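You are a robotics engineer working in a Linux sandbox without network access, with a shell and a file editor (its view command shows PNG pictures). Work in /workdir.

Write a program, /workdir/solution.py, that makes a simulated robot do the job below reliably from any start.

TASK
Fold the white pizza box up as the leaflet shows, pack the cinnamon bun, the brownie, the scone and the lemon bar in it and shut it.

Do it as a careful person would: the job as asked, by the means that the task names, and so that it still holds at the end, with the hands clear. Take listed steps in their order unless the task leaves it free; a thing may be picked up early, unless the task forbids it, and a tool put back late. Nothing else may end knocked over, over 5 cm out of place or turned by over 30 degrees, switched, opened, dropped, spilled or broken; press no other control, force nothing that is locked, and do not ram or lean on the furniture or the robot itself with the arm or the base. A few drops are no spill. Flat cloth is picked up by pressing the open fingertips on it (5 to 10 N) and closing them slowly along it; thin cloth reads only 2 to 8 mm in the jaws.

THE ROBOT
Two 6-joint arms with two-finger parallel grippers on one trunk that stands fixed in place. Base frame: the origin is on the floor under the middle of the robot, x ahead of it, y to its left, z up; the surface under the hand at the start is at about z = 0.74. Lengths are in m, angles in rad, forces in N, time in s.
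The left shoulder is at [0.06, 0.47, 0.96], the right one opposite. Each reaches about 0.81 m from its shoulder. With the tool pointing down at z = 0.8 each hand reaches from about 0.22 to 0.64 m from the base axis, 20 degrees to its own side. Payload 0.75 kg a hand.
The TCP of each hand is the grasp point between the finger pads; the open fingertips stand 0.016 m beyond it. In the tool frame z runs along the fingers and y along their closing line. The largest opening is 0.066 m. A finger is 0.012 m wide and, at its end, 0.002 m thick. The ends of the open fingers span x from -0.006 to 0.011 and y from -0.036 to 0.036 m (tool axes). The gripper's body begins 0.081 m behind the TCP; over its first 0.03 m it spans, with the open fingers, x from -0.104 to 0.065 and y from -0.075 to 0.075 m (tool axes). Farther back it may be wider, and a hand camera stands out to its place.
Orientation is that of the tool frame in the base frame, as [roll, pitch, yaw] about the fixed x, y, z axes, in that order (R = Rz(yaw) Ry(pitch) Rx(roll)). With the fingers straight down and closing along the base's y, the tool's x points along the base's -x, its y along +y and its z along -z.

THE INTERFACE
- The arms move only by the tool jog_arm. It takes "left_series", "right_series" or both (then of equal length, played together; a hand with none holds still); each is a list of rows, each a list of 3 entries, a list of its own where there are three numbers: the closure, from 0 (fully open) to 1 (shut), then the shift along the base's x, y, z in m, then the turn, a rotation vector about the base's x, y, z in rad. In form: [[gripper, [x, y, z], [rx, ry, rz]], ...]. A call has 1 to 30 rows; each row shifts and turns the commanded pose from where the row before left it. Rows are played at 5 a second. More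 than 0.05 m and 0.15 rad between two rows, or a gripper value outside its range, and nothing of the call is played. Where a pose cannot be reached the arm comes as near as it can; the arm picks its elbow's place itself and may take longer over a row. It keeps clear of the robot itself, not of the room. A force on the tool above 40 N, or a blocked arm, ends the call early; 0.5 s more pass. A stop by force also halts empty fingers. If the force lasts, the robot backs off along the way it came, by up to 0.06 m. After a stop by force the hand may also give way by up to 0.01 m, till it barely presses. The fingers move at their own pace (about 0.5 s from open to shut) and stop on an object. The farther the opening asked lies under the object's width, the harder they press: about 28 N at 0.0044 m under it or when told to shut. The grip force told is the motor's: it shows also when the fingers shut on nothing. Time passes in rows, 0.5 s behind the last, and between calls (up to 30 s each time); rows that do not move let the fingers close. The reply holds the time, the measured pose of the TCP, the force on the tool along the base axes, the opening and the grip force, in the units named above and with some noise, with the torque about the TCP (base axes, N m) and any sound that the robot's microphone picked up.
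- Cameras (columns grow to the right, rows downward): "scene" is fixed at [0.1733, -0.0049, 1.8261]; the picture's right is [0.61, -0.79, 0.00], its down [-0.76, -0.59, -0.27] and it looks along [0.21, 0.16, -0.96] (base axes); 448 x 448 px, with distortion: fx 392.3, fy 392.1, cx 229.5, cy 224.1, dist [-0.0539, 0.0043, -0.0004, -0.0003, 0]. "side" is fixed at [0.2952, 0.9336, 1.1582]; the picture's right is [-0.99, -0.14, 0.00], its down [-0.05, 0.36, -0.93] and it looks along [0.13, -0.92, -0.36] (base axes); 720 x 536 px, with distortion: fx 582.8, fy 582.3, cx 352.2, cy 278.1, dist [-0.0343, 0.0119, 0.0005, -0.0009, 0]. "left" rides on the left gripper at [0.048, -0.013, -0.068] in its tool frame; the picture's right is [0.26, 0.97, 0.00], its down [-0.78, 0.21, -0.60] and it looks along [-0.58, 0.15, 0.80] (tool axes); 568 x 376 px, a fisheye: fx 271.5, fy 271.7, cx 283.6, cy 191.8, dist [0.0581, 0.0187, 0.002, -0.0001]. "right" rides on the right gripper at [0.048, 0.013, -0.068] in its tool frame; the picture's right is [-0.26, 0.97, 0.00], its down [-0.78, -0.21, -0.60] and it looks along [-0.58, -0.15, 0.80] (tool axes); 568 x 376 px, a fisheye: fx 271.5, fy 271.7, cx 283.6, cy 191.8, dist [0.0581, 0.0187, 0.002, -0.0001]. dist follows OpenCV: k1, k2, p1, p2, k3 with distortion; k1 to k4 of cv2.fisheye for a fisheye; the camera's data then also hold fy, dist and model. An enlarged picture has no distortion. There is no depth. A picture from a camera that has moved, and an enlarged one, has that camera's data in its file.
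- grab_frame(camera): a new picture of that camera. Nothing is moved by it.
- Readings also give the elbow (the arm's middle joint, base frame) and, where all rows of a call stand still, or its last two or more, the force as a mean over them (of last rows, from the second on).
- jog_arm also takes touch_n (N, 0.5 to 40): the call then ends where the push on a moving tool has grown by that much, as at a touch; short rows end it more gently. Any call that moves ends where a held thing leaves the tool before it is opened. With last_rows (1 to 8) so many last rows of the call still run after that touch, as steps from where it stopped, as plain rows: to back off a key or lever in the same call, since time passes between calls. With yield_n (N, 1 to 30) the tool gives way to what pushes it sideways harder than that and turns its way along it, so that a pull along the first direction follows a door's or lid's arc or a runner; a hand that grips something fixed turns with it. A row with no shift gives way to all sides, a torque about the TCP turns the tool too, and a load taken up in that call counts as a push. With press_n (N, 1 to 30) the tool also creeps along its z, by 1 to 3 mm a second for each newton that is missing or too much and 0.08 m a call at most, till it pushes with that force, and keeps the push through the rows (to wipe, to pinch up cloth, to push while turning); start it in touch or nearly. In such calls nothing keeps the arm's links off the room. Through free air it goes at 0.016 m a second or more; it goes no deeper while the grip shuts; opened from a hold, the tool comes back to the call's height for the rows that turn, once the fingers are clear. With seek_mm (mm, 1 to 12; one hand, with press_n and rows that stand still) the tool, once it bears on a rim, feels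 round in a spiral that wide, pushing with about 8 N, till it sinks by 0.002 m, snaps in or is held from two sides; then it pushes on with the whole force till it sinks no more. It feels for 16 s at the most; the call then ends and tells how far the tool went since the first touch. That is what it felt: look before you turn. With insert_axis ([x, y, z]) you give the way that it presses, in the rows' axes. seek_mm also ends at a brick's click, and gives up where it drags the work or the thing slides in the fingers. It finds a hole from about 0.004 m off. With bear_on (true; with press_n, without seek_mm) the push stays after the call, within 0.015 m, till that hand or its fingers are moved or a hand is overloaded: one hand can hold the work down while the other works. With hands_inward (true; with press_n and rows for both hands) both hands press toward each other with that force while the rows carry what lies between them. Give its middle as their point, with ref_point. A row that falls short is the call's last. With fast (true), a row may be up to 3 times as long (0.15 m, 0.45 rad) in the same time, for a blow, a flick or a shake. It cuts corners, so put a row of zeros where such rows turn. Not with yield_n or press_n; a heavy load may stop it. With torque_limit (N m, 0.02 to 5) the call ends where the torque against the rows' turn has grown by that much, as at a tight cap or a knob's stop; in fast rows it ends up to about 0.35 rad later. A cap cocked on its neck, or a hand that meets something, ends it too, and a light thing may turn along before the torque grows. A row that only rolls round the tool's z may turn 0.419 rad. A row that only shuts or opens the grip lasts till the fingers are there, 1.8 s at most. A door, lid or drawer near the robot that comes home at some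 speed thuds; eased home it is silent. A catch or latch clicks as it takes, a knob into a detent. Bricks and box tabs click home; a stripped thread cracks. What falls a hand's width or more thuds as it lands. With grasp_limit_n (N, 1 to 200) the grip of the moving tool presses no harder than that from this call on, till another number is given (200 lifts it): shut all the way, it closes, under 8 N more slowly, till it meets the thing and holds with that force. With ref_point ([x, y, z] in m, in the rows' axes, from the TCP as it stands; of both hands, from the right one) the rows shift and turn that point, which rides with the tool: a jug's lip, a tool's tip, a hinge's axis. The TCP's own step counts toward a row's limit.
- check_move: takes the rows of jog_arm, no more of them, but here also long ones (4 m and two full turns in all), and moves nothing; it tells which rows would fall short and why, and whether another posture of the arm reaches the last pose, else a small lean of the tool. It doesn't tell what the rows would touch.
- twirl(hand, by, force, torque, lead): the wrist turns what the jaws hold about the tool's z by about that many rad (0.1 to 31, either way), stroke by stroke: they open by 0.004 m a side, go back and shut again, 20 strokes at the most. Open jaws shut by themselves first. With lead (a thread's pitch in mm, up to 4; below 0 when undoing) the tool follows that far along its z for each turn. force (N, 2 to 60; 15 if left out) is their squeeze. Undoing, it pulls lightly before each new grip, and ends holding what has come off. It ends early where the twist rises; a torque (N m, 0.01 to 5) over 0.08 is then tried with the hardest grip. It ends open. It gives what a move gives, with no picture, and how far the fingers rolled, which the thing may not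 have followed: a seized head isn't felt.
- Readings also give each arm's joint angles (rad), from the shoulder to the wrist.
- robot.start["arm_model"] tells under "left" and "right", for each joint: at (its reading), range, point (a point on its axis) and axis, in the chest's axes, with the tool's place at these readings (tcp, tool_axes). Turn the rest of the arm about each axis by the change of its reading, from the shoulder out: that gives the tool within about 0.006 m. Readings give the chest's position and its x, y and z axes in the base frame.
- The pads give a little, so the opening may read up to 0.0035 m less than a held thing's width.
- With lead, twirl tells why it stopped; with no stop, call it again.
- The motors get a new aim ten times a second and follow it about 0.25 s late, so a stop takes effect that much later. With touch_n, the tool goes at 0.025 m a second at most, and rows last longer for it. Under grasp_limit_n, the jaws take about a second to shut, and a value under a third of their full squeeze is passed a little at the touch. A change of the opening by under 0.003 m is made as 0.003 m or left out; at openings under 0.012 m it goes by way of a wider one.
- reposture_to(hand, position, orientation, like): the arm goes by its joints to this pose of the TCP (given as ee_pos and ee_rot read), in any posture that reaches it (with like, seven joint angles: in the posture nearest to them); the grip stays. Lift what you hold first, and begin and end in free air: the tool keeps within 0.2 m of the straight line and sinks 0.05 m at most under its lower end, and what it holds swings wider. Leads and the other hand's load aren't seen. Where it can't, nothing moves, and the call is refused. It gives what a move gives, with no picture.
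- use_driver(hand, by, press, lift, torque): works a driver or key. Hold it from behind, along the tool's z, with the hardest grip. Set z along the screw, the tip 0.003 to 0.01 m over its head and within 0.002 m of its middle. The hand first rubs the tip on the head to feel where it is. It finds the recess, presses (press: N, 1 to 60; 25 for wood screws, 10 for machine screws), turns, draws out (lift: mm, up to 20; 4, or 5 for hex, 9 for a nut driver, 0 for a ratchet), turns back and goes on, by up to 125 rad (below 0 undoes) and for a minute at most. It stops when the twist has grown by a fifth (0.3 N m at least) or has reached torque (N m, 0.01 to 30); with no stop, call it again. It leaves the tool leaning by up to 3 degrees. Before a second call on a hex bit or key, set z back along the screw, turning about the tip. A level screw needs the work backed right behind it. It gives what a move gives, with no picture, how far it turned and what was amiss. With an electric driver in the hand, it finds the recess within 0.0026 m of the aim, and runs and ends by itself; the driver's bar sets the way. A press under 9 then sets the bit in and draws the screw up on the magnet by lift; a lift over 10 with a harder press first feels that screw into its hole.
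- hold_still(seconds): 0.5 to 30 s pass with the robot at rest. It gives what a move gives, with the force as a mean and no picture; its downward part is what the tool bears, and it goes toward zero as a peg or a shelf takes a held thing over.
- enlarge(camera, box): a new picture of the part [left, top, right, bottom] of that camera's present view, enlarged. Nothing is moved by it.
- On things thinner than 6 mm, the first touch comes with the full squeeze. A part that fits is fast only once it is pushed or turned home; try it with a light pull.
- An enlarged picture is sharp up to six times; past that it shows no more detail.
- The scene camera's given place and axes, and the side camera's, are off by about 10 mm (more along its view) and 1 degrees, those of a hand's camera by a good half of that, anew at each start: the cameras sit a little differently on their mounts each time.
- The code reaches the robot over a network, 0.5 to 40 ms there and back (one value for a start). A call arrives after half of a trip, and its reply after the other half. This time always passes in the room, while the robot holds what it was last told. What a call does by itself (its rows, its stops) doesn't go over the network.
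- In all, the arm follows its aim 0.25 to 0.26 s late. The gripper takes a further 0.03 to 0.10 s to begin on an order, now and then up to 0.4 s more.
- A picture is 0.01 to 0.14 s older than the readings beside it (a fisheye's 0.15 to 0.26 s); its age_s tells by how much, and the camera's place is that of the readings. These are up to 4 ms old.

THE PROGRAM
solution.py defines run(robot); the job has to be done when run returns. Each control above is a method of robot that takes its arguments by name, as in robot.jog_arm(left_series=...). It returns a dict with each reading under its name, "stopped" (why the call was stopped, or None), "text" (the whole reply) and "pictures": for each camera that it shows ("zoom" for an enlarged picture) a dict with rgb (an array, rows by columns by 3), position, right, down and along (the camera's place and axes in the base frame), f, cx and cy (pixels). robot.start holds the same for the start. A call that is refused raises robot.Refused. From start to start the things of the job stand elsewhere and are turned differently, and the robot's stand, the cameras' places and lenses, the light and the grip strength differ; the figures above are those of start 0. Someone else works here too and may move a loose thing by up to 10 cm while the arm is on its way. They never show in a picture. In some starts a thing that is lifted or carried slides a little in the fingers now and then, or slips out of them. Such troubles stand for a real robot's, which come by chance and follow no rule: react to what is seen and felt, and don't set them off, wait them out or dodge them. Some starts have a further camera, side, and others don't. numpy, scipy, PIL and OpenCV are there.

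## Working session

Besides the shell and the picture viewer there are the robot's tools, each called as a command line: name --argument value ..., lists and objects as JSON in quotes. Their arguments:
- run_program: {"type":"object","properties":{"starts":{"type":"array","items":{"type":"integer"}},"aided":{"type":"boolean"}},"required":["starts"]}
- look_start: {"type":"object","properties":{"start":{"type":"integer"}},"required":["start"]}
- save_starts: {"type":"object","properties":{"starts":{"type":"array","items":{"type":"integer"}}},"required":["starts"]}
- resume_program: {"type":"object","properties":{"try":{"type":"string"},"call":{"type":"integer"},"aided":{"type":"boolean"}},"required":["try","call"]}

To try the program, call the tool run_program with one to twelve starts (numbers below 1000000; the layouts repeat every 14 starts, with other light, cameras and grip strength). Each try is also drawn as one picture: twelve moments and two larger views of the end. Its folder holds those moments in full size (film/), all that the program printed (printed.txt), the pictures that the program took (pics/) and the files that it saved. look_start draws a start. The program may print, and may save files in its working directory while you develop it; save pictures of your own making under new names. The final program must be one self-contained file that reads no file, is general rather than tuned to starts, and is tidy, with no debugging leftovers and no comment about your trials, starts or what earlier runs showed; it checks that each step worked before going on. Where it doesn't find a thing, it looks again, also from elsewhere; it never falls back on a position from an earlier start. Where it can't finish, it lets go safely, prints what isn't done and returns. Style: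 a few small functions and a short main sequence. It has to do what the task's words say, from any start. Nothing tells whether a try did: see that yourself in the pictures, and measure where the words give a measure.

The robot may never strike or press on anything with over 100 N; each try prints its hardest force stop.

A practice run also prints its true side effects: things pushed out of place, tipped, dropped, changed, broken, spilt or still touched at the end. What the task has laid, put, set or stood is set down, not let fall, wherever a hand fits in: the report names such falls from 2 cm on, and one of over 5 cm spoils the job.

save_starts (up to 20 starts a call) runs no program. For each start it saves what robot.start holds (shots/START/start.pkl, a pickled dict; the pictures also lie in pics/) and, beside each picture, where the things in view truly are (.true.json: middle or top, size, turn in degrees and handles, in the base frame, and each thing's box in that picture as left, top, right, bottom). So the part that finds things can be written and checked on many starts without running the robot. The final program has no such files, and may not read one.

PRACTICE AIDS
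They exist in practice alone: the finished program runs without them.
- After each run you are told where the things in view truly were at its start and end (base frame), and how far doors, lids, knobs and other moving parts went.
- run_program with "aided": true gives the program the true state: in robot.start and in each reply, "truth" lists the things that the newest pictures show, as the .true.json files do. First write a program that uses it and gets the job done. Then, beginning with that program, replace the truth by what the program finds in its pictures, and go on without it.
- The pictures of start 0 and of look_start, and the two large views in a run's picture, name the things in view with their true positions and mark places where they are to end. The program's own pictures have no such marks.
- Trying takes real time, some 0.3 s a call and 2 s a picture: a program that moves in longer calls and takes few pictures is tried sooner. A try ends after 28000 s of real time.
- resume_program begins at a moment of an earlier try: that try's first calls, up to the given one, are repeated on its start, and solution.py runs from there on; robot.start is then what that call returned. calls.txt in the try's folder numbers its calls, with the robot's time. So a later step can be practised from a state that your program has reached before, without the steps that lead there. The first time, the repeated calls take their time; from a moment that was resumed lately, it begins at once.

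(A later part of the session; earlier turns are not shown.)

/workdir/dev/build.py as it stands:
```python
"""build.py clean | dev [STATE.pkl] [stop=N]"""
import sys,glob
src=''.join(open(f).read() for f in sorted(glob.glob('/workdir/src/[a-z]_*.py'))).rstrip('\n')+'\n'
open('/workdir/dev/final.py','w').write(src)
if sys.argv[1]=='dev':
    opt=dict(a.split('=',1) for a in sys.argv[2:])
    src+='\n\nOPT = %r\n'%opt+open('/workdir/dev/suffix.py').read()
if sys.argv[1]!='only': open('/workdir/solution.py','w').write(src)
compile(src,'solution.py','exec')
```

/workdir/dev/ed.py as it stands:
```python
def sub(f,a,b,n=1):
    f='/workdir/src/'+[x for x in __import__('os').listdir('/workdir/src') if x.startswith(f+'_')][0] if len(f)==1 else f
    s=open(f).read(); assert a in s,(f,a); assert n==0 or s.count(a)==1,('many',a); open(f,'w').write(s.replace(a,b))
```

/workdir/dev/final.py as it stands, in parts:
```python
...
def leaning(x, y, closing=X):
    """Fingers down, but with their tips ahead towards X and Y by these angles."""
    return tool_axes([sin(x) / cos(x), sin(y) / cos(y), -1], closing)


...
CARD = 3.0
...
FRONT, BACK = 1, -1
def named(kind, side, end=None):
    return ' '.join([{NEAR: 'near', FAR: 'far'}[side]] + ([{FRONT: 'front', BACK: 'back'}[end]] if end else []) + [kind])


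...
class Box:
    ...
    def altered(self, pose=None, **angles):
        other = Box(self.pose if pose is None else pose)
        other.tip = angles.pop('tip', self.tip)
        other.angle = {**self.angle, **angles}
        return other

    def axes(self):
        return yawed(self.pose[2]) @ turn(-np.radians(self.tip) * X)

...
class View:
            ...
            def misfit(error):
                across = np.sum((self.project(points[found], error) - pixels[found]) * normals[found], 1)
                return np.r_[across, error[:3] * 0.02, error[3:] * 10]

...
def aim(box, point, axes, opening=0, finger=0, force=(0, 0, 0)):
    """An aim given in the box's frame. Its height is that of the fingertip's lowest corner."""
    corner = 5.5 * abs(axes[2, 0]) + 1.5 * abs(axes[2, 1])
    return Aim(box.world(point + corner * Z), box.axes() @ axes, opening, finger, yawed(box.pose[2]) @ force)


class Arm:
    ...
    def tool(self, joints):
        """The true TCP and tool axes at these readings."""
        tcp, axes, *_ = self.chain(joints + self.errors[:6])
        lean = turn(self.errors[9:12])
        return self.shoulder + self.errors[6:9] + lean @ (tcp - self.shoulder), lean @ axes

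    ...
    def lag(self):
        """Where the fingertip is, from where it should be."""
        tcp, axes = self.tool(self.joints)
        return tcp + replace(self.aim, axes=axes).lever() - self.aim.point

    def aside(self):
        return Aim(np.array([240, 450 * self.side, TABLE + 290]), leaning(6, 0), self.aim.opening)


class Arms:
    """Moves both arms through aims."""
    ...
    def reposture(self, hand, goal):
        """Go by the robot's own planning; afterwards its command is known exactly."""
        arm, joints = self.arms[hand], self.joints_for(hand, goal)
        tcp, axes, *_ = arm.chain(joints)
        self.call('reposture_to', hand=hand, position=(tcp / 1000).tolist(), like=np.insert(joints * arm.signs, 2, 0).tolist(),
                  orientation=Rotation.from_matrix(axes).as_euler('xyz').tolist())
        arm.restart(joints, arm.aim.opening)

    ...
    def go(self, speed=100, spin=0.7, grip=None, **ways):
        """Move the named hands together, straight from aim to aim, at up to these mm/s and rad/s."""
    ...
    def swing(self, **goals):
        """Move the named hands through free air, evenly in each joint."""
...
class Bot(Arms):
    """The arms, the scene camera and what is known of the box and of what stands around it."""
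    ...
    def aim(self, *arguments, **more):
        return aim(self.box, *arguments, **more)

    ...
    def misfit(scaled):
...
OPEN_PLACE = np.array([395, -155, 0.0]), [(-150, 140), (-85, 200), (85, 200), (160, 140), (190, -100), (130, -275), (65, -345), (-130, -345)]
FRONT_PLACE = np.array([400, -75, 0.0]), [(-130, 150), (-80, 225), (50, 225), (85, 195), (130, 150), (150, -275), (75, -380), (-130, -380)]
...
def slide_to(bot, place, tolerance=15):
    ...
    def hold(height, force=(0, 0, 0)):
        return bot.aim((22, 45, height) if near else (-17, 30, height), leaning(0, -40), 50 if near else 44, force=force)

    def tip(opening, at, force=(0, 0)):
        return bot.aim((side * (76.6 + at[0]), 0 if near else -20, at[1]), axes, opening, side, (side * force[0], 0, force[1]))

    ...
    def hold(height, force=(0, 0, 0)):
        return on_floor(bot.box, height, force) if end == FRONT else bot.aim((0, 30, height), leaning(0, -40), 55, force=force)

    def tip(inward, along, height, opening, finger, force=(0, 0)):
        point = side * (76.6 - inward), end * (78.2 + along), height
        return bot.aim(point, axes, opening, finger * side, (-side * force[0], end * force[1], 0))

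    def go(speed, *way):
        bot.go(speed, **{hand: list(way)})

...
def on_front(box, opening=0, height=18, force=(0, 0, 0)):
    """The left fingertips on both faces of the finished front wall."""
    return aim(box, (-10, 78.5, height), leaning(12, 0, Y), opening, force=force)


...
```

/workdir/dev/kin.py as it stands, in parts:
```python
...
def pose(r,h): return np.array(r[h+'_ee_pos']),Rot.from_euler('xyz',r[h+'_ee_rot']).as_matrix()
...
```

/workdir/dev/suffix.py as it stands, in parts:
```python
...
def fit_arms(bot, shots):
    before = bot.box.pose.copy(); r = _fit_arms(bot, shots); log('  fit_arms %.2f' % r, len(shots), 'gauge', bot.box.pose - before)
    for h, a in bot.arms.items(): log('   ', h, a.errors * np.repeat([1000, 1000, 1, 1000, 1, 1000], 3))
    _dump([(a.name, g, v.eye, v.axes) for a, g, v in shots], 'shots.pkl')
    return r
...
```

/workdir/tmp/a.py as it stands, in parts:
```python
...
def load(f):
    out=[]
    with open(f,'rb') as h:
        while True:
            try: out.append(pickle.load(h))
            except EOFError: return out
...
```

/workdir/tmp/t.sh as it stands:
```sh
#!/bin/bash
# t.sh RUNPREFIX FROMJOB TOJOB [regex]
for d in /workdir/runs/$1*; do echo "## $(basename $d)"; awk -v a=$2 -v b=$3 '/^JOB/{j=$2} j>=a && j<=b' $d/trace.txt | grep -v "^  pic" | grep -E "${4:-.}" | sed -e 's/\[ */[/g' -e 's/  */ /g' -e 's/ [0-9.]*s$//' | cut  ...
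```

View /workdir/tmp/m.png

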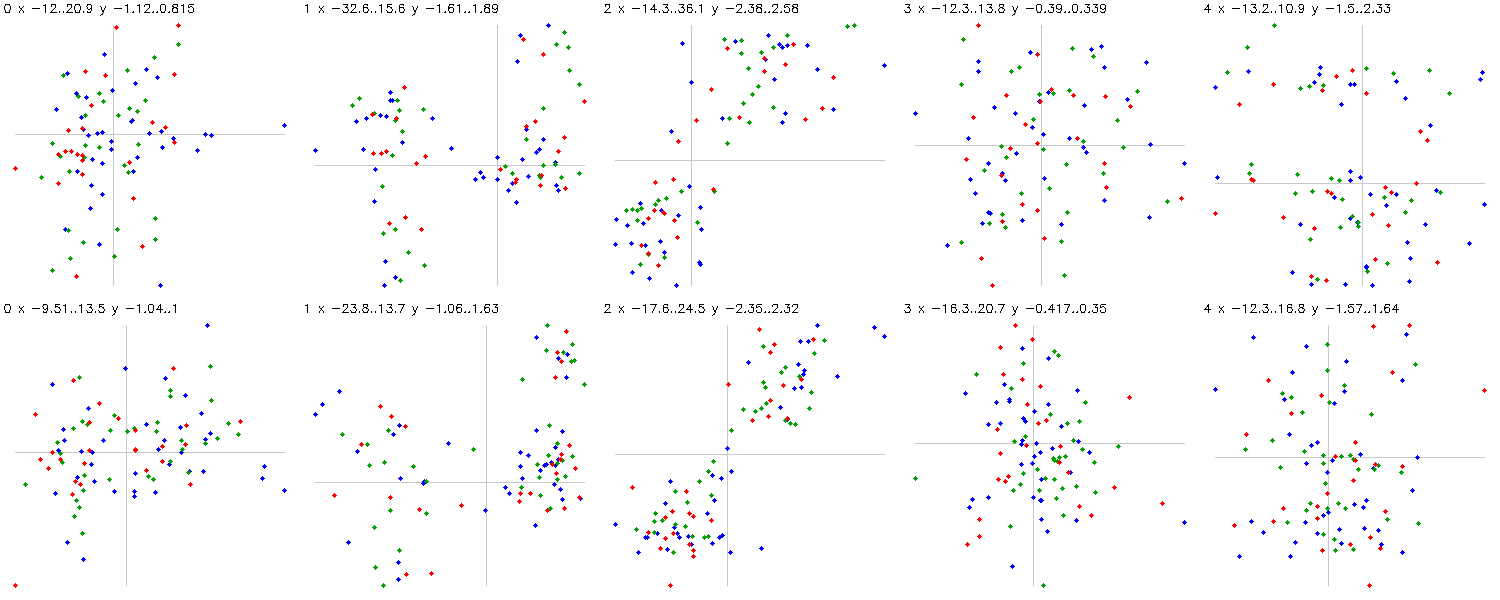

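```bash
cd /workdir; python3 - <<'EOF'
import sys; sys.path.append('dev')
from ed import sub
sub('e',"""    fit = least_squares(misfit, np.zeros(len(spread)), loss='soft_l1', f_scale=2, max_nfev=15)
    residual = misfit(fit.x)[len(spread):]
    x, y, spin = (fit.x * spread)[:3]
""","""    best = np.zeros(len(spread))
    for _ in range(5):
        best = least_squares(misfit, best, loss='soft_l1', max_nfev=15).x
        residuals = np.linalg.norm(misfit(best)[len(spread):].reshape(-1, 6), axis=1)
        if residuals.max() < 1.5:
            break
        del shots[residuals.argmax()]
    x, y, spin = (best * spread)[:3]
""")
sub('e',"    return np.sqrt(np.mean(residual ** 2))\n","    return residuals.max()\n")
sub('e',"fit_arms(bot, shots) < 2","fit_arms(bot, shots) < 1.5")
sub('f',"OPEN_PLACE = np.array([395, -155, 0.0])","OPEN_PLACE = np.array([398, -135, 0.0])")
sub('f',"""        bot.go(70, right=tip(66, (56, 0), (0, -5)))
        bot.go(30, left=hold(CARD, (5 * side, 0, -19)), right=tip(66, (51, 0), (-12, -6)))
""","""        bot.go(70, right=tip(66, (56, 0), (0, -1)))
        for down in (2, 0, -2):
            bot.go(30, left=hold(CARD, (5 * side, 0, -19)), right=tip(66, (51, 0), (-12, -down)))
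            if side * bot.right.lag() @ bot.box.axes()[:, 0] < 4:
                break
""")
sub('f',"""    bot.look({name: (0, 110)}, 30, **{name: 85})
""","""    ears = {named('ear', side, end): (-45, 5) for end in (FRONT, BACK)}
    bot.look({name: (0, 110), **ears}, 30, **{name: 88})
""")
sub('f',"bot.aim((0, 30, height), leaning(0, -40), 55, force=force)","bot.aim((0, 40, height), leaning(0, -40), 55, force=force)")
sub('f',"hand: tip(-32, 45, 80, 50, 1)})","hand: tip(-37, 45, 80, 55, 1)})")
sub('f',"go(80, tip(-32, 45, 20, 50, 1), tip(-22, 45, 9, 38, 1))","go(80, tip(-37, 45, 20, 55, 1), tip(-24, 45, 9, 40, 1))")
sub('f',"bot.look({name: (0, 120), wall: (60, 110)}, **{name: 88})","bot.look({name: (-45, 120), wall: (60, 110)}, **{name: 88})")
sub('f',"slide_to(bot, OPEN_PLACE, 30)","slide_to(bot, OPEN_PLACE, 25)")
sub('f',"else OPEN_PLACE, 30)","else OPEN_PLACE, 25)")
sub('f',"slide_to(bot, FRONT_PLACE, 30)","slide_to(bot, FRONT_PLACE, 25)")
EOF
python3 dev/build.py dev; cat > dev/reach.py <<'EOF'
"""for each job, at which box poses it can be done (kinematics and platform only)"""
import sys,pickle,copy,itertools; sys.path.append('/workdir/dev')
import numpy as np, final as S, clear as C
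start=pickle.load(open('/workdir/shots/1/start.pkl','rb'))
class Robot:
    class Refused(Exception): pass
    start=start
W={}
def call(s,control,**k):
    if control=='reposture_to': s.arms[k['hand']].joints=np.delete(k['like'],2)*s.arms[k['hand']].signs
    return dict(stopped=None,text='')
S.Arms.call=call
CORN=np.array([[x,y,z] for x,y,z in list(itertools.product((-20,30),(-75,75),(-111,-78)))+list(itertools.product((-118,-65),(-22,22),(-155,-98)))+list(itertools.product((30,65),(-27,27),(-95,-60)))+list(itertools.product((-28,28),(-30,30),(-200,)))])
def play(s,steps,grip=None):
    for st in steps:
        for h,(q,g) in st.items():
            a=s.arms[h]
            if np.abs(q-a.wanted).max()>1.0: W['jump']=1
            a.wanted=a.joints=q; a.aim=g; a.opening=max(g.opening,8.5); W['p']=min(W.get('p',9),q[4]); W['e']=min(W.get('e',9),q[2])
            p,R=a.tool(q); P=CORN@R.T+p; dx,dz=P[:,0]-200,P[:,2]-833
            W['plat']=min(W.get('plat',99),np.where((dx<0)&(dz<0),np.maximum(dx,dz),np.hypot(np.maximum(dx,0),np.maximum(dz,0))).min())
S.Arms.play=play
def look(s,ranges={},slack=20,**e): s.box=s.box.altered(**e); return 0
S.Bot.look=look; S.free_place=lambda bot,best,*a: bot.box.pose.copy()
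def pack(bot,p):
    for h in (82,9): bot.swing(left=bot.aim((*p.spot,h),S.leaning(0,-15),50))
    return True
bot=S.Bot(Robot)
for h,a in bot.arms.items(): bot.reposture(h,a.aside())
def attempt(bot,pose,step,args):
    b=copy.deepcopy(bot); b.box=b.box.altered(pose); W.clear()
    if b.left.aim.opening==0: b.swing(left=S.on_front(b.box))
    step(b,*args); return b
if __name__=='__main__':
  jobs=eval(sys.argv[1]); XS=eval(sys.argv[2]); YS=eval(sys.argv[3]); AS=eval(sys.argv[4])
  for k,(what,step,*args) in enumerate(S.JOB):
    if k<4: continue
    if k>max(jobs): break
    step=pack if step is S.pack else step
    if k in jobs:
        print(k,what,'  yaws',AS,'x',XS)
        for y in YS:
            row=[]
            for yaw in AS:
                t=''
                for x in XS:
                    try: attempt(bot,[x,y,yaw],step,args); t+='J' if 'jump' in W else 'P' if W['plat']<3 else 's' if W['p']<0.2 else 'e' if W['e']<0.55 else '.'
                    except S.Failed as e: t+='L' if 'left' in str(e) else 'R'
                row.append(t)
            print('  %4d'%y,*row)
    bot=attempt(bot,[398,-135,0] if k<8 else [400,-70,-3] if k<19 else [390,20,0],step,args)
EOF
(python3 dev/reach.py "[4,5,6,7,8,9,10,11]" "[350,375,400,425]" "[-175,-150,-125,-100,-75,-50]" "[-36,-24,-12,0,12]" > tmp/a.txt) & python3 dev/reach.py "[12,13,14,15,16,17,18]" "[350,375,400,425]" "[-125,-100,-75,-50,-10]" "[-36,-24,-12,0,12]" > tmp/b.txt; wait; cat tmp/a.txt tmp/b.txt
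```

```text
4 fold the near side wall   yaws [-36, -24, -12, 0, 12] x [350, 375, 400, 425]
  -175 LLLL LLLL LLLL PPLL PP..
  -150 LLLL LLLL RPLL PP.. PP..
  -125 LLLL RRLL RP.L PP.. PP..
  -100 LLLL RRRL RP.. PP.. PP..
   -75 PLLL RRRL RP.. PP.. PP..
   -50 PPLL RRRR RP.. PP.. PP..
5 fold the far side wall   yaws [-36, -24, -12, 0, 12] x [350, 375, 400, 425]
  -175 LLLL LLLL ..LL ...L ....
  -150 LLLL .LLL ...L .... ...e
  -125 .LLL ...L .... .... ...R
  -100 ..LL .... .... ...R ..RR
   -75 ...L .... ...e ..RR .RRR
   -50 .... .... ..eR .eRR RRRR
6 fold the far back ear   yaws [-36, -24, -12, 0, 12] x [350, 375, 400, 425]
  -175 LLLL LLLL .LLL ...L ....
  -150 LLLL .LLL ...L .... ....
  -125 LLLL ..LL .... .... ....
  -100 .LLL ...L .... .... ....
   -75 R.LL .... .... .... ....
   -50 RR.L .... .... .... ....
7 fold the near back ear   yaws [-36, -24, -12, 0, 12] x [350, 375, 400, 425]
  -175 LLLL LLLL .LLL ...L ....
  -150 LLLL RLLL ...L .... ....
  -125 LLLL R.LL .... .... ....
  -100 RLLL RR.L .... .... ....
   -75 RRLL RR.. .... .... ....
   -50 RRRL RRR. .... .... ....
8 fold the far front ear   yaws [-36, -24, -12, 0, 12] x [350, 375, 400, 425]
  -175 LLLL LLLL LLLL LLLL .LLL
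  -150 LLLL LLLL LLLL .LLL ...L
  -125 LLLL LLLL LLLL ..LL ....
  -100 RLLL LLLL .LLL ...L ....
   -75 RRLL LLLL ..LL .... ....
   -50 RRRL .LLL ...L .... ....
9 fold the near front ear   yaws [-36, -24, -12, 0, 12] x [350, 375, 400, 425]
  -175 LLLL .LLL ...L P... PPP.
  -150 LLLL ..LL .... P... PPP.
  -125 .LLL .... .... P... PPP.
  -100 R..L .... .... P... PPP.
   -75 RR.L .... .... P... PPP.
   -50 RRR. .... .... P... PPP.
10 raise the front wall   yaws [-36, -24, -12, 0, 12] x [350, 375, 400, 425]
  -175 LLLL RLLL .eLL ..eL ...e
  -150 LLLL RRLL ...L .... ....
  -125 .LLL RRRL .... .... ....
  -100 R.LL RRR. .... .... ....
   -75 RRLL RRRR .... .... ....
   -50 RRRL RRRR .... .... ....
11 roll the front wall over   yaws [-36, -24, -12, 0, 12] x [350, 375, 400, 425]
  -175 LLLL LLLL LLLL LLLL LLLL
  -150 LLLL LLLL LLLL LLLL LLLL
  -125 sLLL ..LL ..LL ..LL ..LL
  -100 Rs.L ...L .... .... ....
   -75 RR.. .... .... .... s...
   -50 RRR. .... .... .... ss..
12 raise the back wall   yaws [-36, -24, -12, 0, 12] x [350, 375, 400, 425]
  -125 RRLL PPLL P.eL ...L ..eL
  -100 RRRL PPPP P... .... ....
   -75 RRRP PPPP P... .... ....
   -50 RRRJ PPPP P... .... ....
   -10 RRRJ PPPP P... .... ....
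13 turn the far wing in   yaws [-36, -24, -12, 0, 12] x [350, 375, 400, 425]
  -125 ..LL ..eL ...L ...L .RRL
  -100 ...L .... .... ...e .RRR
   -75 .... .... .... ...e eRRR
   -50 .... .... .... ...R RRRR
   -10 R... .... .... ...R RRRR
14 turn the near wing in   yaws [-36, -24, -12, 0, 12] x [350, 375, 400, 425]
  -125 ..eL ...e .... .... ....
  -100 .... .... .... .... ....
   -75 .... .... .... .... ....
   -50 .... .... .... .... ....
   -10 .... .... .... .... ....
15 turn the flap in   yaws [-36, -24, -12, 0, 12] x [350, 375, 400, 425]
  -125 PPLL PPeL ...L ...L ...L
  -100 PPPL PP.. .... .... ....
   -75 PPPP PP.. .... .... ....
   -50 PPPP PP.. .... .... ....
   -10 PPPP PP.. .... .... ....
16 crease the far wing   yaws [-36, -24, -12, 0, 12] x [350, 375, 400, 425]
  -125 PPLL PPeL ...L ...L JJJL
  -100 PPPL PP.. .... .... JJJJ
   -75 PPP. PP.. .... .... JJsJ
   -50 PPP. PP.. .... .... ...J
   -10 PPP. PP.. .... .... ....
17 crease the near wing   yaws [-36, -24, -12, 0, 12] x [350, 375, 400, 425]
  -125 PPLL P.eL ...L ...L ...L
  -100 PPPL P... .... .... ....
   -75 PPP. P... .... .... ....
   -50 PPP. P... .... .... ....
   -10 PPP. P... .... .... ....
18 stand the lid up   yaws [-36, -24, -12, 0, 12] x [350, 375, 400, 425]
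  -125 RRLL PPLL P.eL ...L ..eL
  -100 RRPL PPPP P... .... ....
   -75 RRRR PPPP P... .... ....
   -50 RRRR PPPP P... .... ....
   -10 RRRR PPPP P... .... ....
```

```bash
cd /workdir; sed -i 's/np.array(\[398, -135, 0.0\])/np.array([403, -132, 0.0])/' src/f_steps.py; python3 dev/build.py dev
```

```text
(no output)
```

run_program --starts '[15,17,20]' --aided true

```text
start 15: the program ran to its end; ended at 495 s after 262 calls; force stops 2, the hardest at 64 N; side effects: none; picture: runs/061_start15/film.png
truly, at the start (base frame, m): white pizza box middle [0.39, 0.006, 0.741], turned 180.0 degrees; cinnamon bun middle [0.442, 0.301, 0.762], turned 17.0 degrees; white pizza box inside top [0.39, 0.004, 0.743], turned 180.0 degrees; brownie middle [0.356, 0.277, 0.761], turned 23.0 degrees; scone middle [0.328, 0.365, 0.763], turned 37.0 degrees; lemon bar middle [0.414, 0.39, 0.76], turned 102.0 degrees; white pizza box right side middle [0.287, 0.006, 0.741], turned to -0.0 degrees (shut 90.0, open 0.0); white pizza box right front ear middle [0.288, 0.114, 0.741], turned to -0.0 degrees (shut 90.0, open 0.0); white pizza box front wall middle [0.39, 0.113, 0.741], turned to -0.0 degrees (shut 90.0, open 0.0); white pizza box right back ear middle [0.287, -0.101, 0.741], turned to 0.0 degrees (shut 90.0, open 0.0); white pizza box wall top middle [0.39, 0.142, 0.741], turned to -0.0 degrees (shut 90.0, open 0.0); white pizza box back wall middle [0.389, -0.101, 0.741], turned to -0.0 degrees (shut 90.0, open 0.0); white pizza box inner wall middle [0.39, 0.171, 0.741], turned to 0.0 degrees (shut 90.0, open 0.0); white pizza box left side middle [0.492, 0.006, 0.741], turned to -0.0 degrees (shut 90.0, open 0.0); bun board middle [0.385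, 0.333, 0.745], turned -163.0 degrees; white pizza box left front ear middle [0.492, 0.114, 0.741], turned to -0.0 degrees (shut 90.0, open 0.0)
truly, at the end (base frame, m): white pizza box middle [-0.371, 0.346, 0.059], turned 120.0 degrees; cinnamon bun middle [0.441, 0.3, 0.762], turned 16.0 degrees; brownie middle [0.356, 0.277, 0.761], turned 23.0 degrees; scone middle [0.329, 0.366, 0.763], turned 36.0 degrees; lemon bar middle [0.414, 0.39, 0.76], turned 102.0 degrees; bun board middle [0.385, 0.333, 0.745], turned -163.0 degrees
truly, parts that move: white pizza box right side turns from 90 (shut) to 0 (open) degrees: -0 at the start, -0 to 153.6 on the way, 90.5 at the end; white pizza box right front ear turns from 90 (shut) to 0 (open) degrees: -0 at the start, -54.7 to 156.1 on the way, 89.5 at the end; white pizza box front wall turns from 90 (shut) to 0 (open) degrees: -0 at the start, -0 to 91.9 on the way, 88.2 at the end; white pizza box right back ear turns from 90 (shut) to 0 (open) degrees: 0 at the start, -54.6 to 156 on the way, 90.6 at the end; white pizza box wall top turns from 90 (shut) to 0 (open) degrees: -0 at the start, -0.1 to 97 on the way, 73.6 at the end; white pizza box back wall turns from 90 (shut) to 0 (open) degrees: -0 at the start, -50.6 to 0.6 on the way, -50.6 at the end; white pizza box inner wall turns from 90 (shut) to 0 (open) degrees: 0 at the start, 0 to 88.6 on the way, 87.2 at the end; white pizza box left side turns from 90 (shut) to 0 (open) degrees: -0 at the start, -0 to 147.4 on the way, 89.2 at the end
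Could not roll the front wall over: the box does not look as it should.
Could not roll the front wall over: stopped in row 17 (right hand): the force on the tool passed its limit at 49 N (the readings are from after the stop); the commanded pose is now the measured one.
Could not roll the front wall over: stopped in row 17 (right hand): the force on the tool passed its limit at 64 N (the readings are from after the stop); the commanded pose is now the measured one.
Not done: roll the front wall over; raise the back wall; turn the far wing in; turn the near wing in; turn the flap in; crease the far wing; crease the near wing; stand the lid up; pack the cinnamon bun; pack the lemon bar; pack the brownie; pack the scone; shut the lid

start 17: the program ran to its end; ended at 586 s after 301 calls; force stops 1, the hardest at 40 N; side effects: none; picture: runs/061_start17/film.png
truly, at the start (base frame, m): white pizza box middle [0.4, -0.003, 0.741], turned -151.0 degrees; cinnamon bun middle [0.484, 0.324, 0.762], turned 89.0 degrees; white pizza box inside top [0.401, -0.004, 0.743], turned -151.0 degrees; brownie middle [0.481, 0.235, 0.761], turned 95.0 degrees; scone middle [0.389, 0.236, 0.763], turned 109.0 degrees; lemon bar middle [0.391, 0.325, 0.76], turned 174.0 degrees; white pizza box right front ear middle [0.258, 0.041, 0.741], turned to -0.0 degrees (shut 90.0, open 0.0); white pizza box right side middle [0.311, -0.053, 0.741], turned to -0.0 degrees (shut 90.0, open 0.0); white pizza box front wall middle [0.347, 0.091, 0.741], turned to -0.0 degrees (shut 90.0, open 0.0); white pizza box wall top middle [0.333, 0.116, 0.741], turned to -0.0 degrees (shut 90.0, open 0.0); white pizza box inner wall middle [0.319, 0.141, 0.741], turned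 to -0.0 degrees (shut 90.0, open 0.0); white pizza box right back ear middle [0.364, -0.146, 0.741], turned to 0.0 degrees (shut 90.0, open 0.0); white pizza box back wall middle [0.453, -0.096, 0.741], turned to -0.0 degrees (shut 90.0, open 0.0); white pizza box left front ear middle [0.436, 0.141, 0.741], turned to -0.0 degrees (shut 90.0, open 0.0); white pizza box left side middle [0.489, 0.048, 0.741], turned to -0.0 degrees (shut 90.0, open 0.0); bun board middle [0.437, 0.28, 0.745], turned -91.0 degrees
truly, at the end (base frame, m): white pizza box middle [0.549, 0.127, 0.742], turned 179.0 degrees; cinnamon bun middle [0.483, 0.338, 0.762], turned 91.0 degrees; white pizza box inside top [0.549, 0.125, 0.743], turned 179.0 degrees; brownie middle [0.483, 0.249, 0.761], turned 98.0 degrees; scone middle [0.392, 0.246, 0.763], turned 112.0 degrees; lemon bar middle [0.39, 0.335, 0.76], turned 177.0 degrees; bun board middle [0.437, 0.295, 0.745], turned -88.0 degrees
truly, parts that move: white pizza box right front ear turns from 90 (shut) to 0 (open) degrees: -0 at the start, -46.5 to 154.1 on the way, 89.6 at the end; white pizza box right side turns from 90 (shut) to 0 (open) degrees: -0 at the start, -0 to 151.3 on the way, 89.4 at the end; white pizza box front wall turns from 90 (shut) to 0 (open) degrees: -0 at the start, -0 to 91.4 on the way, 89.5 at the end; white pizza box wall top turns from 90 (shut) to 0 (open) degrees: -0 at the start, -0.1 to 96.8 on the way, 81.1 at the end; white pizza box inner wall turns from 90 (shut) to 0 (open) degrees: -0 at the start, -0 to 106.9 on the way, 98 at the end; white pizza box right back ear turns from 90 (shut) to 0 (open) degrees: 0 at the start, -46.5 to 154.3 on the way, 90.3 at the end; white pizza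 box back wall turns from 90 (shut) to 0 (open) degrees: -0 at the start, -2 to 0.1 on the way, -0 at the end; white pizza box left front ear turns from 90 (shut) to 0 (open) degrees: -0 at the start, -27.9 to 154.2 on the way, 89.6 at the end
Could not roll the front wall over: stopped in row 2 (left hand): the force on the tool passed its limit at 40 N (the readings are from after the stop); the commanded pose is now the measured one.
Could not roll the front wall over yet.
Could not roll the front wall over yet.
Not done: roll the front wall over; raise the back wall; turn the far wing in; turn the near wing in; turn the flap in; crease the far wing; crease the near wing; stand the lid up; pack the cinnamon bun; pack the lemon bar; pack the brownie; pack the scone; shut the lid

start 20: the program ran to its end; ended at 304 s after 174 calls; force stops 0; side effects: none; picture: runs/061_start20/film.png
truly, at the start (base frame, m): white pizza box middle [0.449, -0.088, 0.741], turned 157.0 degrees; cinnamon bun middle [0.328, 0.352, 0.762], turned -176.0 degrees; white pizza box inside top [0.448, -0.09, 0.743], turned 157.0 degrees; brownie middle [0.417, 0.355, 0.761], turned -170.0 degrees; scone middle [0.424, 0.264, 0.763], turned -156.0 degrees; lemon bar middle [0.335, 0.259, 0.76], turned -91.0 degrees; white pizza box right side middle [0.355, -0.048, 0.741], turned to -0.0 degrees (shut 90.0, open 0.0); white pizza box right front ear middle [0.397, 0.05, 0.741], turned to -0.0 degrees (shut 90.0, open 0.0); white pizza box right back ear middle [0.313, -0.147, 0.741], turned to 0.0 degrees (shut 90.0, open 0.0); bun board middle [0.376, 0.308, 0.745], turned 4.0 degrees; white pizza box front wall middle [0.491, 0.01, 0.741], turned to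 -0.0 degrees (shut 90.0, open 0.0); white pizza box back wall middle [0.407, -0.187, 0.741], turned to -0.0 degrees (shut 90.0, open 0.0); white pizza box wall top middle [0.503, 0.037, 0.741], turned to -0.0 degrees (shut 90.0, open 0.0); white pizza box right lid wing middle [0.281, -0.248, 0.741], turned to 0.0 degrees (shut 90.0, open 0.0); white pizza box inner wall middle [0.514, 0.063, 0.741], turned to 0.0 degrees (shut 90.0, open 0.0); white pizza box lid middle [0.367, -0.281, 0.741], turned to 0.0 degrees (shut 90.0, open 0.0)
truly, at the end (base frame, m): white pizza box middle [0.399, -0.143, 0.742], turned 165.0 degrees; cinnamon bun middle [0.328, 0.352, 0.762], turned -176.0 degrees; white pizza box inside top [0.398, -0.145, 0.743], turned 165.0 degrees; brownie middle [0.417, 0.355, 0.761], turned -170.0 degrees; scone middle [0.424, 0.264, 0.763], turned -156.0 degrees; lemon bar middle [0.335, 0.259, 0.76], turned -91.0 degrees; white pizza box lid flap middle [0.321, -0.44, 0.742], turned to 0.0 degrees (shut 90.0, open 0.0); white pizza box right lid wing middle [0.256, -0.325, 0.742], turned to 0.0 degrees (shut 90.0, open 0.0); white pizza box lid middle [0.346, -0.346, 0.741], turned to 0.0 degrees (shut 90.0, open 0.0); bun board middle [0.376, 0.308, 0.745], turned 4.0 degrees; white pizza box right back ear middle [0.287, -0.222, 0.767], turned to -23.8 degrees (shut 90.0, open 0.0); white pizza box left lid wing middle [0.433, -0.372, 0.742], turned to 0.0 degrees (shut 90.0, open 0.0); white pizza box back wall middle [0.372, -0.247, 0.741], turned to -0.0 degrees (shut 90.0, open 0.0); white pizza box left back ear middle [0.47, -0.272, 0.742], turned to 0.0 degrees (shut 90.0, open 0.0); white pizza box right side middle [0.324, -0.124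, 0.767], turned to 88.6 degrees (shut 90.0, open 0.0)
truly, parts that move: white pizza box right side turns from 90 (shut) to 0 (open) degrees: -0 at the start, -0 to 152.3 on the way, 88.6 at the end; white pizza box right front ear turns from 90 (shut) to 0 (open) degrees: -0 at the start, -50.1 to -0 on the way, -23.8 at the end; white pizza box right back ear turns from 90 (shut) to 0 (open) degrees: 0 at the start, -50.1 to 0 on the way, -23.8 at the end; white pizza box front wall turns from 90 (shut) to 0 (open) degrees: -0 at the start, -0 to 0.2 on the way, 0.2 at the end; white pizza box back wall turns from 90 (shut) to 0 (open) degrees: -0 at the start, -0 to -0 on the way, -0 at the end; white pizza box wall top turns from 90 (shut) to 0 (open) degrees: -0 at the start, -0.1 to -0 on the way, -0.1 at the end; white pizza box right lid wing turns from 90 (shut) to 0 (open) degrees: 0 at the start, 0 to 0 on the way, 0 at the end; white pizza box inner wall turns from 90 (shut) to 0 (open) degrees: 0 at the start, 0 to 0.1 on the way, 0.1 at the end
Could not fold the far side wall yet.
Could not fold the far side wall yet.
Could not fold the far side wall yet.
Not done: fold the far side wall; fold the far back ear; fold the near back ear; fold the far front ear; fold the near front ear; raise the front wall; roll the front wall over; raise the back wall; turn the far wing in; turn the near wing in; turn the flap in; crease the far wing; crease the near wing; stand the lid up; pack the cinnamon bun; pack the lemon bar; pack the brownie; pack the scone; shut the lid
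```

```bash
cd /workdir; tmp/t.sh 061 2 10 "fit_arms|!!|JOB (4|6|10)| L[0-9].*(S=|E=|front=).*s$" | grep -v "mis 0.0.*moved \[-*0\.[0-9] " | sed 's/err \[[^]]*\]//' | cut -c1-125; tmp/t.sh 061_start15 11 11 | head -32;  tmp/t.sh 061_start17 11 11 | head -24
```

```text
## 061_start15
 fit_arms 0.61 19 gauge [-6.9 23.1 -0.4]
JOB 4 fold the near side wall call 96
 L38 [408.9 -130.1 0.6] moved [2.4 -1.3 0.3] mis 0.01  NS=13/14
 L39 [412.9 -132.4 1.1] moved [3.9 -2.3 0.5] mis 0.01  NS=88/90 NFE=-27/? NBE=-26/-27
 L41 [407.9 -134.6 -1.9] moved [-5.2 -2.5 -2.9] mis 0.02  FS=27/10
 L42 [405.6 -138.9 -3.9] moved [-2.3 -4.3 -2. ] mis 0.02  FS=86/? FFE=-13/? FBE=-13/-13
JOB 6 fold the far back ear call 128
 L44 [406.4 -139.5 -3.8] moved [0.4 -0.1 0.2] mis 0.02  FS=85/? FBE=92/91
 L46 [407.6 -140.9 -4. ] moved [1.4 -1.5 -0.2] mis 0.03  NS=85/87 NBE=92/91
 L50 [412.4 -83.5 -0.2] moved [0.9 0.5 0.1] mis 0.03  FS=84/? FFE=93/?
 L52 [413.1 -82.3 -0.1] moved [0.8 1. 0.1] mis 0.03  NS=86/? NFE=94/?
JOB 10 raise the front wall call 191
 L54 [416.9 -85.9 -2. ] moved [3.5 -3.5 -1.7] mis 0.08  front=13/15
 L55 [417. -85.4 -2. ] moved [0.1 0.6 -0. ] mis 0.07  front=52/50
## 061_start17
 fit_arms 0.96 20 gauge [-16.5 6.8 0.2]
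JOB 4 fold the near side wall call 102
 L38 [407. -135.8 2.1] moved [2.1 -1.4 0.5] mis 0.03  NS=15/12
 L39 [411.8 -137.9 2.8] moved [4.8 -2.1 0.7] mis 0.04  NS=88/88 NFE=-22/? NBE=-22/-22
 L41 [407.7 -143.5 -0.3] moved [-3.8 -6.3 -3.1] mis 0.08  FS=1/6
 L42 [403. -149.8 -4. ] moved [-4.7 -6.4 -3.7] mis 0.05  FS=86/? FFE=-12/? FBE=-11/-11
JOB 6 fold the far back ear call 134
 L44 [403.3 -150.4 -4.1] moved [0.4 -0.8 -0.1] mis 0.04  FS=84/? FBE=91/91
 L46 [404.3 -150.7 -4.2] moved [1. -0.7 -0.1] mis 0.01  NS=85/86 NBE=91/91
 L50 [410.6 -86.9 0.1] moved [2.3 0.7 0. ] mis 0.01  FS=84/? FFE=90/?
 L52 [412. -85.5 0.2] moved [2.3 1.3 0. ] mis 0.01  NS=85/? NFE=90/?
JOB 10 raise the front wall call 197
 L54 [411.7 -86.8 -1.7] moved [-0.1 -1.5 -1.9] mis 0.06  front=15/15
 L55 [412.7 -86.9 -1.5] moved [1. -0.1 0.3] mis 0.04  front=52/50
## 061_start20
 fit_arms 0.53 20 gauge [12. 0.9 -0.3]
JOB 4 fold the near side wall call 104
 L38 [409.9 -128.1 -4.3] moved [2.9 -2. 0.8] mis 0.01  NS=15/12
 L39 [414.4 -130.6 -3.6] moved [4.6 -2.4 0.7] mis 0.02  NS=90/89 NFE=-25/? NBE=-24/-24
 L41 [411.4 -132.7 -5.6] moved [-2.8 -2.3 -2.2] mis 0.01  FS=12/0
 L42 [409.5 -135.3 -7.3] moved [-1.9 -2.6 -1.7] mis 0.01  FS=0/? FFE=2/? FBE=0/0
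 !! not yet
 L44 [405.3 -137.8 -10. ] moved [-3.8 -2.4 -2.7] mis 0.01  FS=10/0
 L45 [404.9 -139.1 -10.8] moved [-0.4 -1.3 -0.9] mis 0.01  FS=5/? FFE=2/? FBE=-1/0
 !! not yet
 L47 [401.9 -141. -12.9] moved [-2.4 -1.8 -2.2] mis 0.02  FS=11/0
 L48 [400.2 -143. -14.7] moved [-1.8 -2.1 -1.8] mis 0.01  FS=6/? FFE=1/? FBE=-2/0
 !! not yet
## 061_start15
JOB 11 roll the front wall over call 207
c208 397s roll_front:985 | r e[-3 -3 -1] F[8 9 -30] o46.2
c209 399s roll_front:986 | l e[-1 1 -1] F[3 -3 -2] o49.7
c210 403s roll_front:987 | l e[-1 5 -6] F[6 -11 -7] o60.3
c211 408s roll_front:989 | l e[-1 5 -7] F[3 -6 -4] o60.6 | r e[-2 -2 0] F[8 9 -28] o46.1
c212 410s roll_front:991 | l e[-1 2 -5] F[-6 6 1] o50.1
c213 411s roll_front:992 | l e[-1 2 -4] F[-4 5 0] o50.1 | r e[-2 -2 0] F[8 8 -28] o46.1
c214 412s roll_front:991 | l e[-1 -1 -2] F[3 -3 -6] o44.7
c215 414s roll_front:992 | l e[0 -1 -1] F[2 -2 -6] o44.7 | r e[-2 -2 0] F[8 8 -29] o46.1
c216 415s roll_front:991 | l e[-1 1 1] F[4 -5 -9] o37.5
c217 416s roll_front:992 | l e[0 1 0] F[4 -6 -9] o37.4 | r e[-2 -2 0] F[7 8 -29] o46.1
c218 420s roll_front:993 | r e[-1 1 -1] F[-4 -5 2] o46.3
c219 421s roll_front:994 | l e[0 2 -4] F[3 -1 -2] o27.9
 >> stopped in row 2 (left hand): the held thing left the tool; the commanded pose is now the measured one
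c220 423s roll_front:994 | l e[0 2 -4] F[1 0 -2] o27.9 | r e[-2 0 -1] F[0 -1 0] o46.3
c221 423s roll_front:994 | l e[-2 1 -4] F[4 -5 -5] o27.9 | r e[-2 0 0] F[-3 -2 2] o46.3
 L56 [413.6 -82.3 -0.7] moved [-3.4 3. 1.3] mis 0.13 err [-0.4 -4.3 0.3] rim=80/97 inner=70/47 NS=86/91 FS=84/90
c223 426s roll_front:996 | l e[0 1 0] F[5 -7 -3] o27.2
c224 428s roll_front:997 | l e[0 -1 4] F[-6 9 3] o18.8
c225 430s roll_front:998 | l e[0 -1 3] F[-5 7 0] o18.2 | r e[-3 -1 0] F[-4 -3 2] o46.3
c226 431s roll_front:999 | l e[-2 -1 2] F[-5 10 2] o18.3
c227 434s roll_front:1000 | l e[-2 -1 3] F[-5 9 1] o18.2 | r e[-3 -1 0] F[-3 -3 1] o46.3
c228 435s roll_front:1001 | l e[-2 -1 -1] F[-1 3 -20] o20.4
c229 438s roll_front:1002 | l e[-2 -1 -1] F[-2 5 -20] o20.2 | r e[-3 -2 0] F[-2 -2 2] o46.3
c230 440s roll_front:1004 | l e[-3 0 -1] F[-7 9 2] o32.1
c231 445s roll_front:1005 | l e[-2 -2 1] F[-3 3 -3] o33.7 | r e[-2 1 -2] F[-2 -1 -2] o46.3
 L57 [421.4 -62.5 -4.2] moved [7.8 19.8 -3.6] mis 0.51 err [215.4 -427.5 60.8] rim=80/74 inner=99/88 back=0/-49 NS=75/90 FS=75/89
 L59 [508.9 -56.7 -43.3] moved [-19.8 -19.4 7.4] mis 0.50 err [304.9 -422.7 22.7] rim=80/74 inner=99/87 back=0/-50 NS=93/90 FS=100/89
 !! Failed('the box does not look as it should')
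c235 450s let_go:1279 | r e[1 0 -3] F[2 1 3] o60.3
c236 451s let_go:1280 | r e[-1 0 1] F[-3 0 -2] o60.3
## 061_start17
JOB 11 roll the front wall over call 213
c214 411s roll_front:985 | r e[-3 -4 0] F[10 7 -26] o45.0
c215 412s roll_front:986 | l e[3 -1 3] F[3 -3 -1] o49.5
c216 417s roll_front:987 | l e[2 5 -5] F[6 -7 -5] o61.0
c217 422s roll_front:989 | l e[2 5 -6] F[3 -6 -4] o61.0 | r e[-3 -4 -1] F[7 6 -27] o45.0
c218 423s roll_front:991 | l e[1 3 -3] F[-5 6 1] o50.5
c219 425s roll_front:992 | l e[2 4 -2] F[-4 5 1] o50.5 | r e[-3 -4 -1] F[7 6 -26] o45.0
c220 426s roll_front:991 | l e[2 -1 1] F[2 -3 -4] o43.2
c221 428s roll_front:992 | l e[2 -1 -1] F[3 -3 -6] o43.2 | r e[-2 -4 0] F[6 6 -27] o45.0
c222 429s roll_front:991 | l e[2 2 1] F[3 -4 -10] o37.7
c223 430s roll_front:992 | l e[3 2 0] F[2 -3 -8] o38.0 | r e[-2 -3 0] F[6 6 -26] o45.0
c224 434s roll_front:993 | r e[1 -2 0] F[-4 -4 3] o45.5
c225 435s roll_front:994 | l e[1 4 -4] F[3 -5 -4] o25.5
 L56 [412.9 -80.7 -1.3] moved [0.2 6.2 0.1] mis 0.15 err [-4.1 0.3 -0.3] rim=80/89 inner=70/59 NS=85/90 FS=84/90
c227 437s roll_front:996 | l e[1 0 2] F[4 -5 -4] o26.2
c228 438s roll_front:997 | l e[2 0 5] F[-4 5 1] o8.5
c229 441s roll_front:998 | l e[2 0 5] F[-4 6 1] o8.5 | r e[1 -3 1] F[-3 -2 2] o45.5
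c230 442s roll_front:999 | l e[1 -2 5] F[-5 8 1] o8.5
c231 444s roll_front:1000 | l e[1 -2 5] F[-4 6 1] o8.5 | r e[0 -3 0] F[-4 -2 1] o45.5
c232 445s roll_front:1001 | l e[2 -2 12] F[-1 1 -27] o8.5
 >> heard: click, click
c233 448s roll_front:1002 | l e[2 -2 12] F[0 0 -27] o8.5 | r e[0 -3 1] F[-3 -2 1] o45.5
c234 449s roll_front:1004 | l e[-2 4 -72] F[-1 1 -4] o21.0
```

```bash
cd /workdir; tmp/t.sh 061 5 5 "fold_side:8(7[2-9]|8[0-3]) " | grep -v "| l e.*:88[02]" | awk '/^##/{n=0} n++<9' | cut -c1-110; grep -n "" solution.py | sed -n 872,886p | cut -c1-100
```

```text
## 061_start15
c113 159s fold_side:875 | l e[-2 -1 3] F[6 -7 -1] o44.0 | r e[-2 -1 3] F[10 6 0] o65.8
c115 163s fold_side:877 | l e[-5 3 -1] F[9 -12 -30] o43.8 | r e[0 -1 0] F[-2 -1 -2] o65.8
c116 163s fold_side:879 | r e[0 -2 0] F[-1 1 -7] o65.2
c117 164s fold_side:881 | l e[-4 2 0] F[7 -1 -15] o44.0 | r e[-3 -1 0] F[-19 -6 0] o65.9
## 061_start17
c119 171s fold_side:875 | l e[0 2 4] F[5 -6 -2] o44.0 | r e[0 0 0] F[9 6 0] o66.0
c121 174s fold_side:877 | l e[-1 3 1] F[7 -12 -32] o43.7 | r e[-1 -1 0] F[3 2 -2] o66.0
c122 174s fold_side:879 | r e[-1 -2 1] F[5 4 -5] o66.0
c123 175s fold_side:881 | l e[0 1 1] F[12 -11 -20] o44.0 | r e[1 -3 1] F[-20 -4 0] o66.0
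## 061_start20
c121 185s fold_side:875 | l e[-2 -2 3] F[6 -7 0] o44.0 | r e[-1 -1 4] F[7 6 -1] o66.1
c123 188s fold_side:877 | l e[-3 1 -1] F[7 -10 -31] o44.0 | r e[0 -2 1] F[1 1 -1] o66.1
c124 188s fold_side:879 | r e[0 -3 1] F[-2 0 -6] o65.8
c125 190s fold_side:881 | l e[-1 0 0] F[7 -1 -16] o44.2 | r e[-1 -3 1] F[-19 -5 1] o66.1
c137 224s fold_side:875 | l e[-1 -3 3] F[7 -6 -2] o44.0 | r e[-2 1 3] F[7 6 1] o65.8
c139 226s fold_side:877 | l e[-3 1 1] F[6 -9 -30] o44.0 | r e[-2 -1 1] F[-1 1 -2] o65.8
c140 227s fold_side:879 | r e[-2 -2 1] F[-1 1 -7] o65.8
c141 228s fold_side:881 | l e[-1 -1 1] F[6 -1 -16] o44.2 | r e[-1 -5 1] F[-19 -3 0] o66.1
872:
873:    slide_to(bot, OPEN_PLACE, 25)
874:    axes = leaning(-7 * side, 0)
875:    bot.swing(left=hold(80), right=tip(66, (60, 80)))
876:    bot.confirm()
877:    bot.go(70, left=[hold(15), hold(CARD, -19 * Z)], right=[tip(66, (57, 15)), tip(66, (57, 8))]
878:    if bot.angle(name) < 15:
879:        bot.go(70, right=tip(66, (56, 0), (0, -1)))
880:        for down in (2, 0, -2):
881:            bot.go(30, left=hold(CARD, (5 * side, 0, -19)), right=tip(66, (51, 0), (-12, -down))
882:            if side * bot.right.lag() @ bot.box.axes()[:, 0] < 4:
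883:                break
884:        bot.go(20, right=[tip(66, (51, 0), (-12, 0))] + [tip(66, *about_hinge(angle, 50, 12, 5))
885:        lift = 5 + 0.4 * np.clip(-bot.right.lag()[2], 0, 14)
886:        bot.go(20, right=[tip(66, *about_hinge(angle, 50, 12, lift)) for angle in (28, 35)])
```

```bash
cd /workdir; tmp/t.sh 061 5 5 "fold_side:8(8[4-9]|9[0-5]) " | awk '/^##/{n=0} n++<8' | cut -c1-110; grep "left side turns" -o runs/061_start20/*.txt | head -1; ls runs/061_start20 runs/061_start20/film | head -30 | tr '\n' ' '
```

```text
## 061_start15
c118 166s fold_side:884 | r e[-4 -7 -7] F[-19 -4 3] o65.9
c119 168s fold_side:886 | r e[-5 -7 -5] F[-18 -2 2] o65.9
c120 170s fold_side:887 | l e[-5 2 0] F[6 -1 -15] o44.9 | r e[-5 -7 -5] F[-17 -2 0] o65.9
c121 172s fold_side:888 | l e[-4 3 0] F[2 -2 -25] o44.8 | r e[0 -2 1] F[-2 -1 -2] o65.8
c123 177s fold_side:893 | l e[-2 1 0] F[6 -5 -23] o43.5 | r e[2 3 10] F[-4 -1 -19] o19.5
c124 185s fold_side:894 | l e[-2 1 -1] F[7 -5 -22] o43.7 | r e[0 2 7] F[-4 -1 -15] o19.7
## 061_start17
c124 177s fold_side:884 | r e[-3 -8 -4] F[-21 -1 3] o66.0
c125 179s fold_side:886 | r e[-2 -9 -6] F[-15 0 2] o66.0
c126 181s fold_side:887 | l e[0 1 0] F[8 -5 -16] o44.0 | r e[-31 25 -6] F[-3 -3 1] o66.0
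c127 183s fold_side:888 | l e[0 0 1] F[-3 4 -24] o44.2 | r e[1 -1 1] F[-2 -1 -2] o66.0
c129 189s fold_side:893 | l e[2 2 1] F[7 -7 -24] o43.7 | r e[5 3 10] F[-4 0 -16] o20.0
c130 196s fold_side:894 | l e[2 2 0] F[8 -8 -26] o43.7 | r e[3 3 6] F[-4 -1 -16] o20.0
## 061_start20
c126 192s fold_side:884 | r e[-38 24 -10] F[-7 -6 2] o66.1
c127 193s fold_side:886 | r e[-37 21 -11] F[-7 -6 2] o66.1
c128 195s fold_side:887 | l e[0 -1 1] F[8 -4 -16] o44.2 | r e[-37 22 -10] F[-7 -5 3] o66.1
c129 197s fold_side:888 | l e[1 0 1] F[-3 4 -24] o44.2 | r e[-2 -2 1] F[2 1 -2] o66.1
c131 203s fold_side:893 | l e[1 0 0] F[10 -8 -26] o44.0 | r e[-11 -3 -10] F[-2 -1 -3] o19.3
c132 210s fold_side:894 | l e[2 0 1] F[9 -6 -26] o44.0 | r e[-10 -3 -10] F[-3 0 -6] o19.6
c142 230s fold_side:884 | r e[-3 -8 -6] F[-14 0 4] o66.1
runs/061_start20: calls.txt film film.png job00.state job01.state job02.state job03.state job04.state job05.state log.pkl p001.pkl p002.pkl p003.pkl p004.pkl p005.pkl p006.pkl p007.pkl p008.pkl p009.pkl p010.pkl p011.pkl p012.pkl p013.pkl p014.pkl p015.pkl p016.pkl p017.pkl p018.pkl p019.pkl 
```

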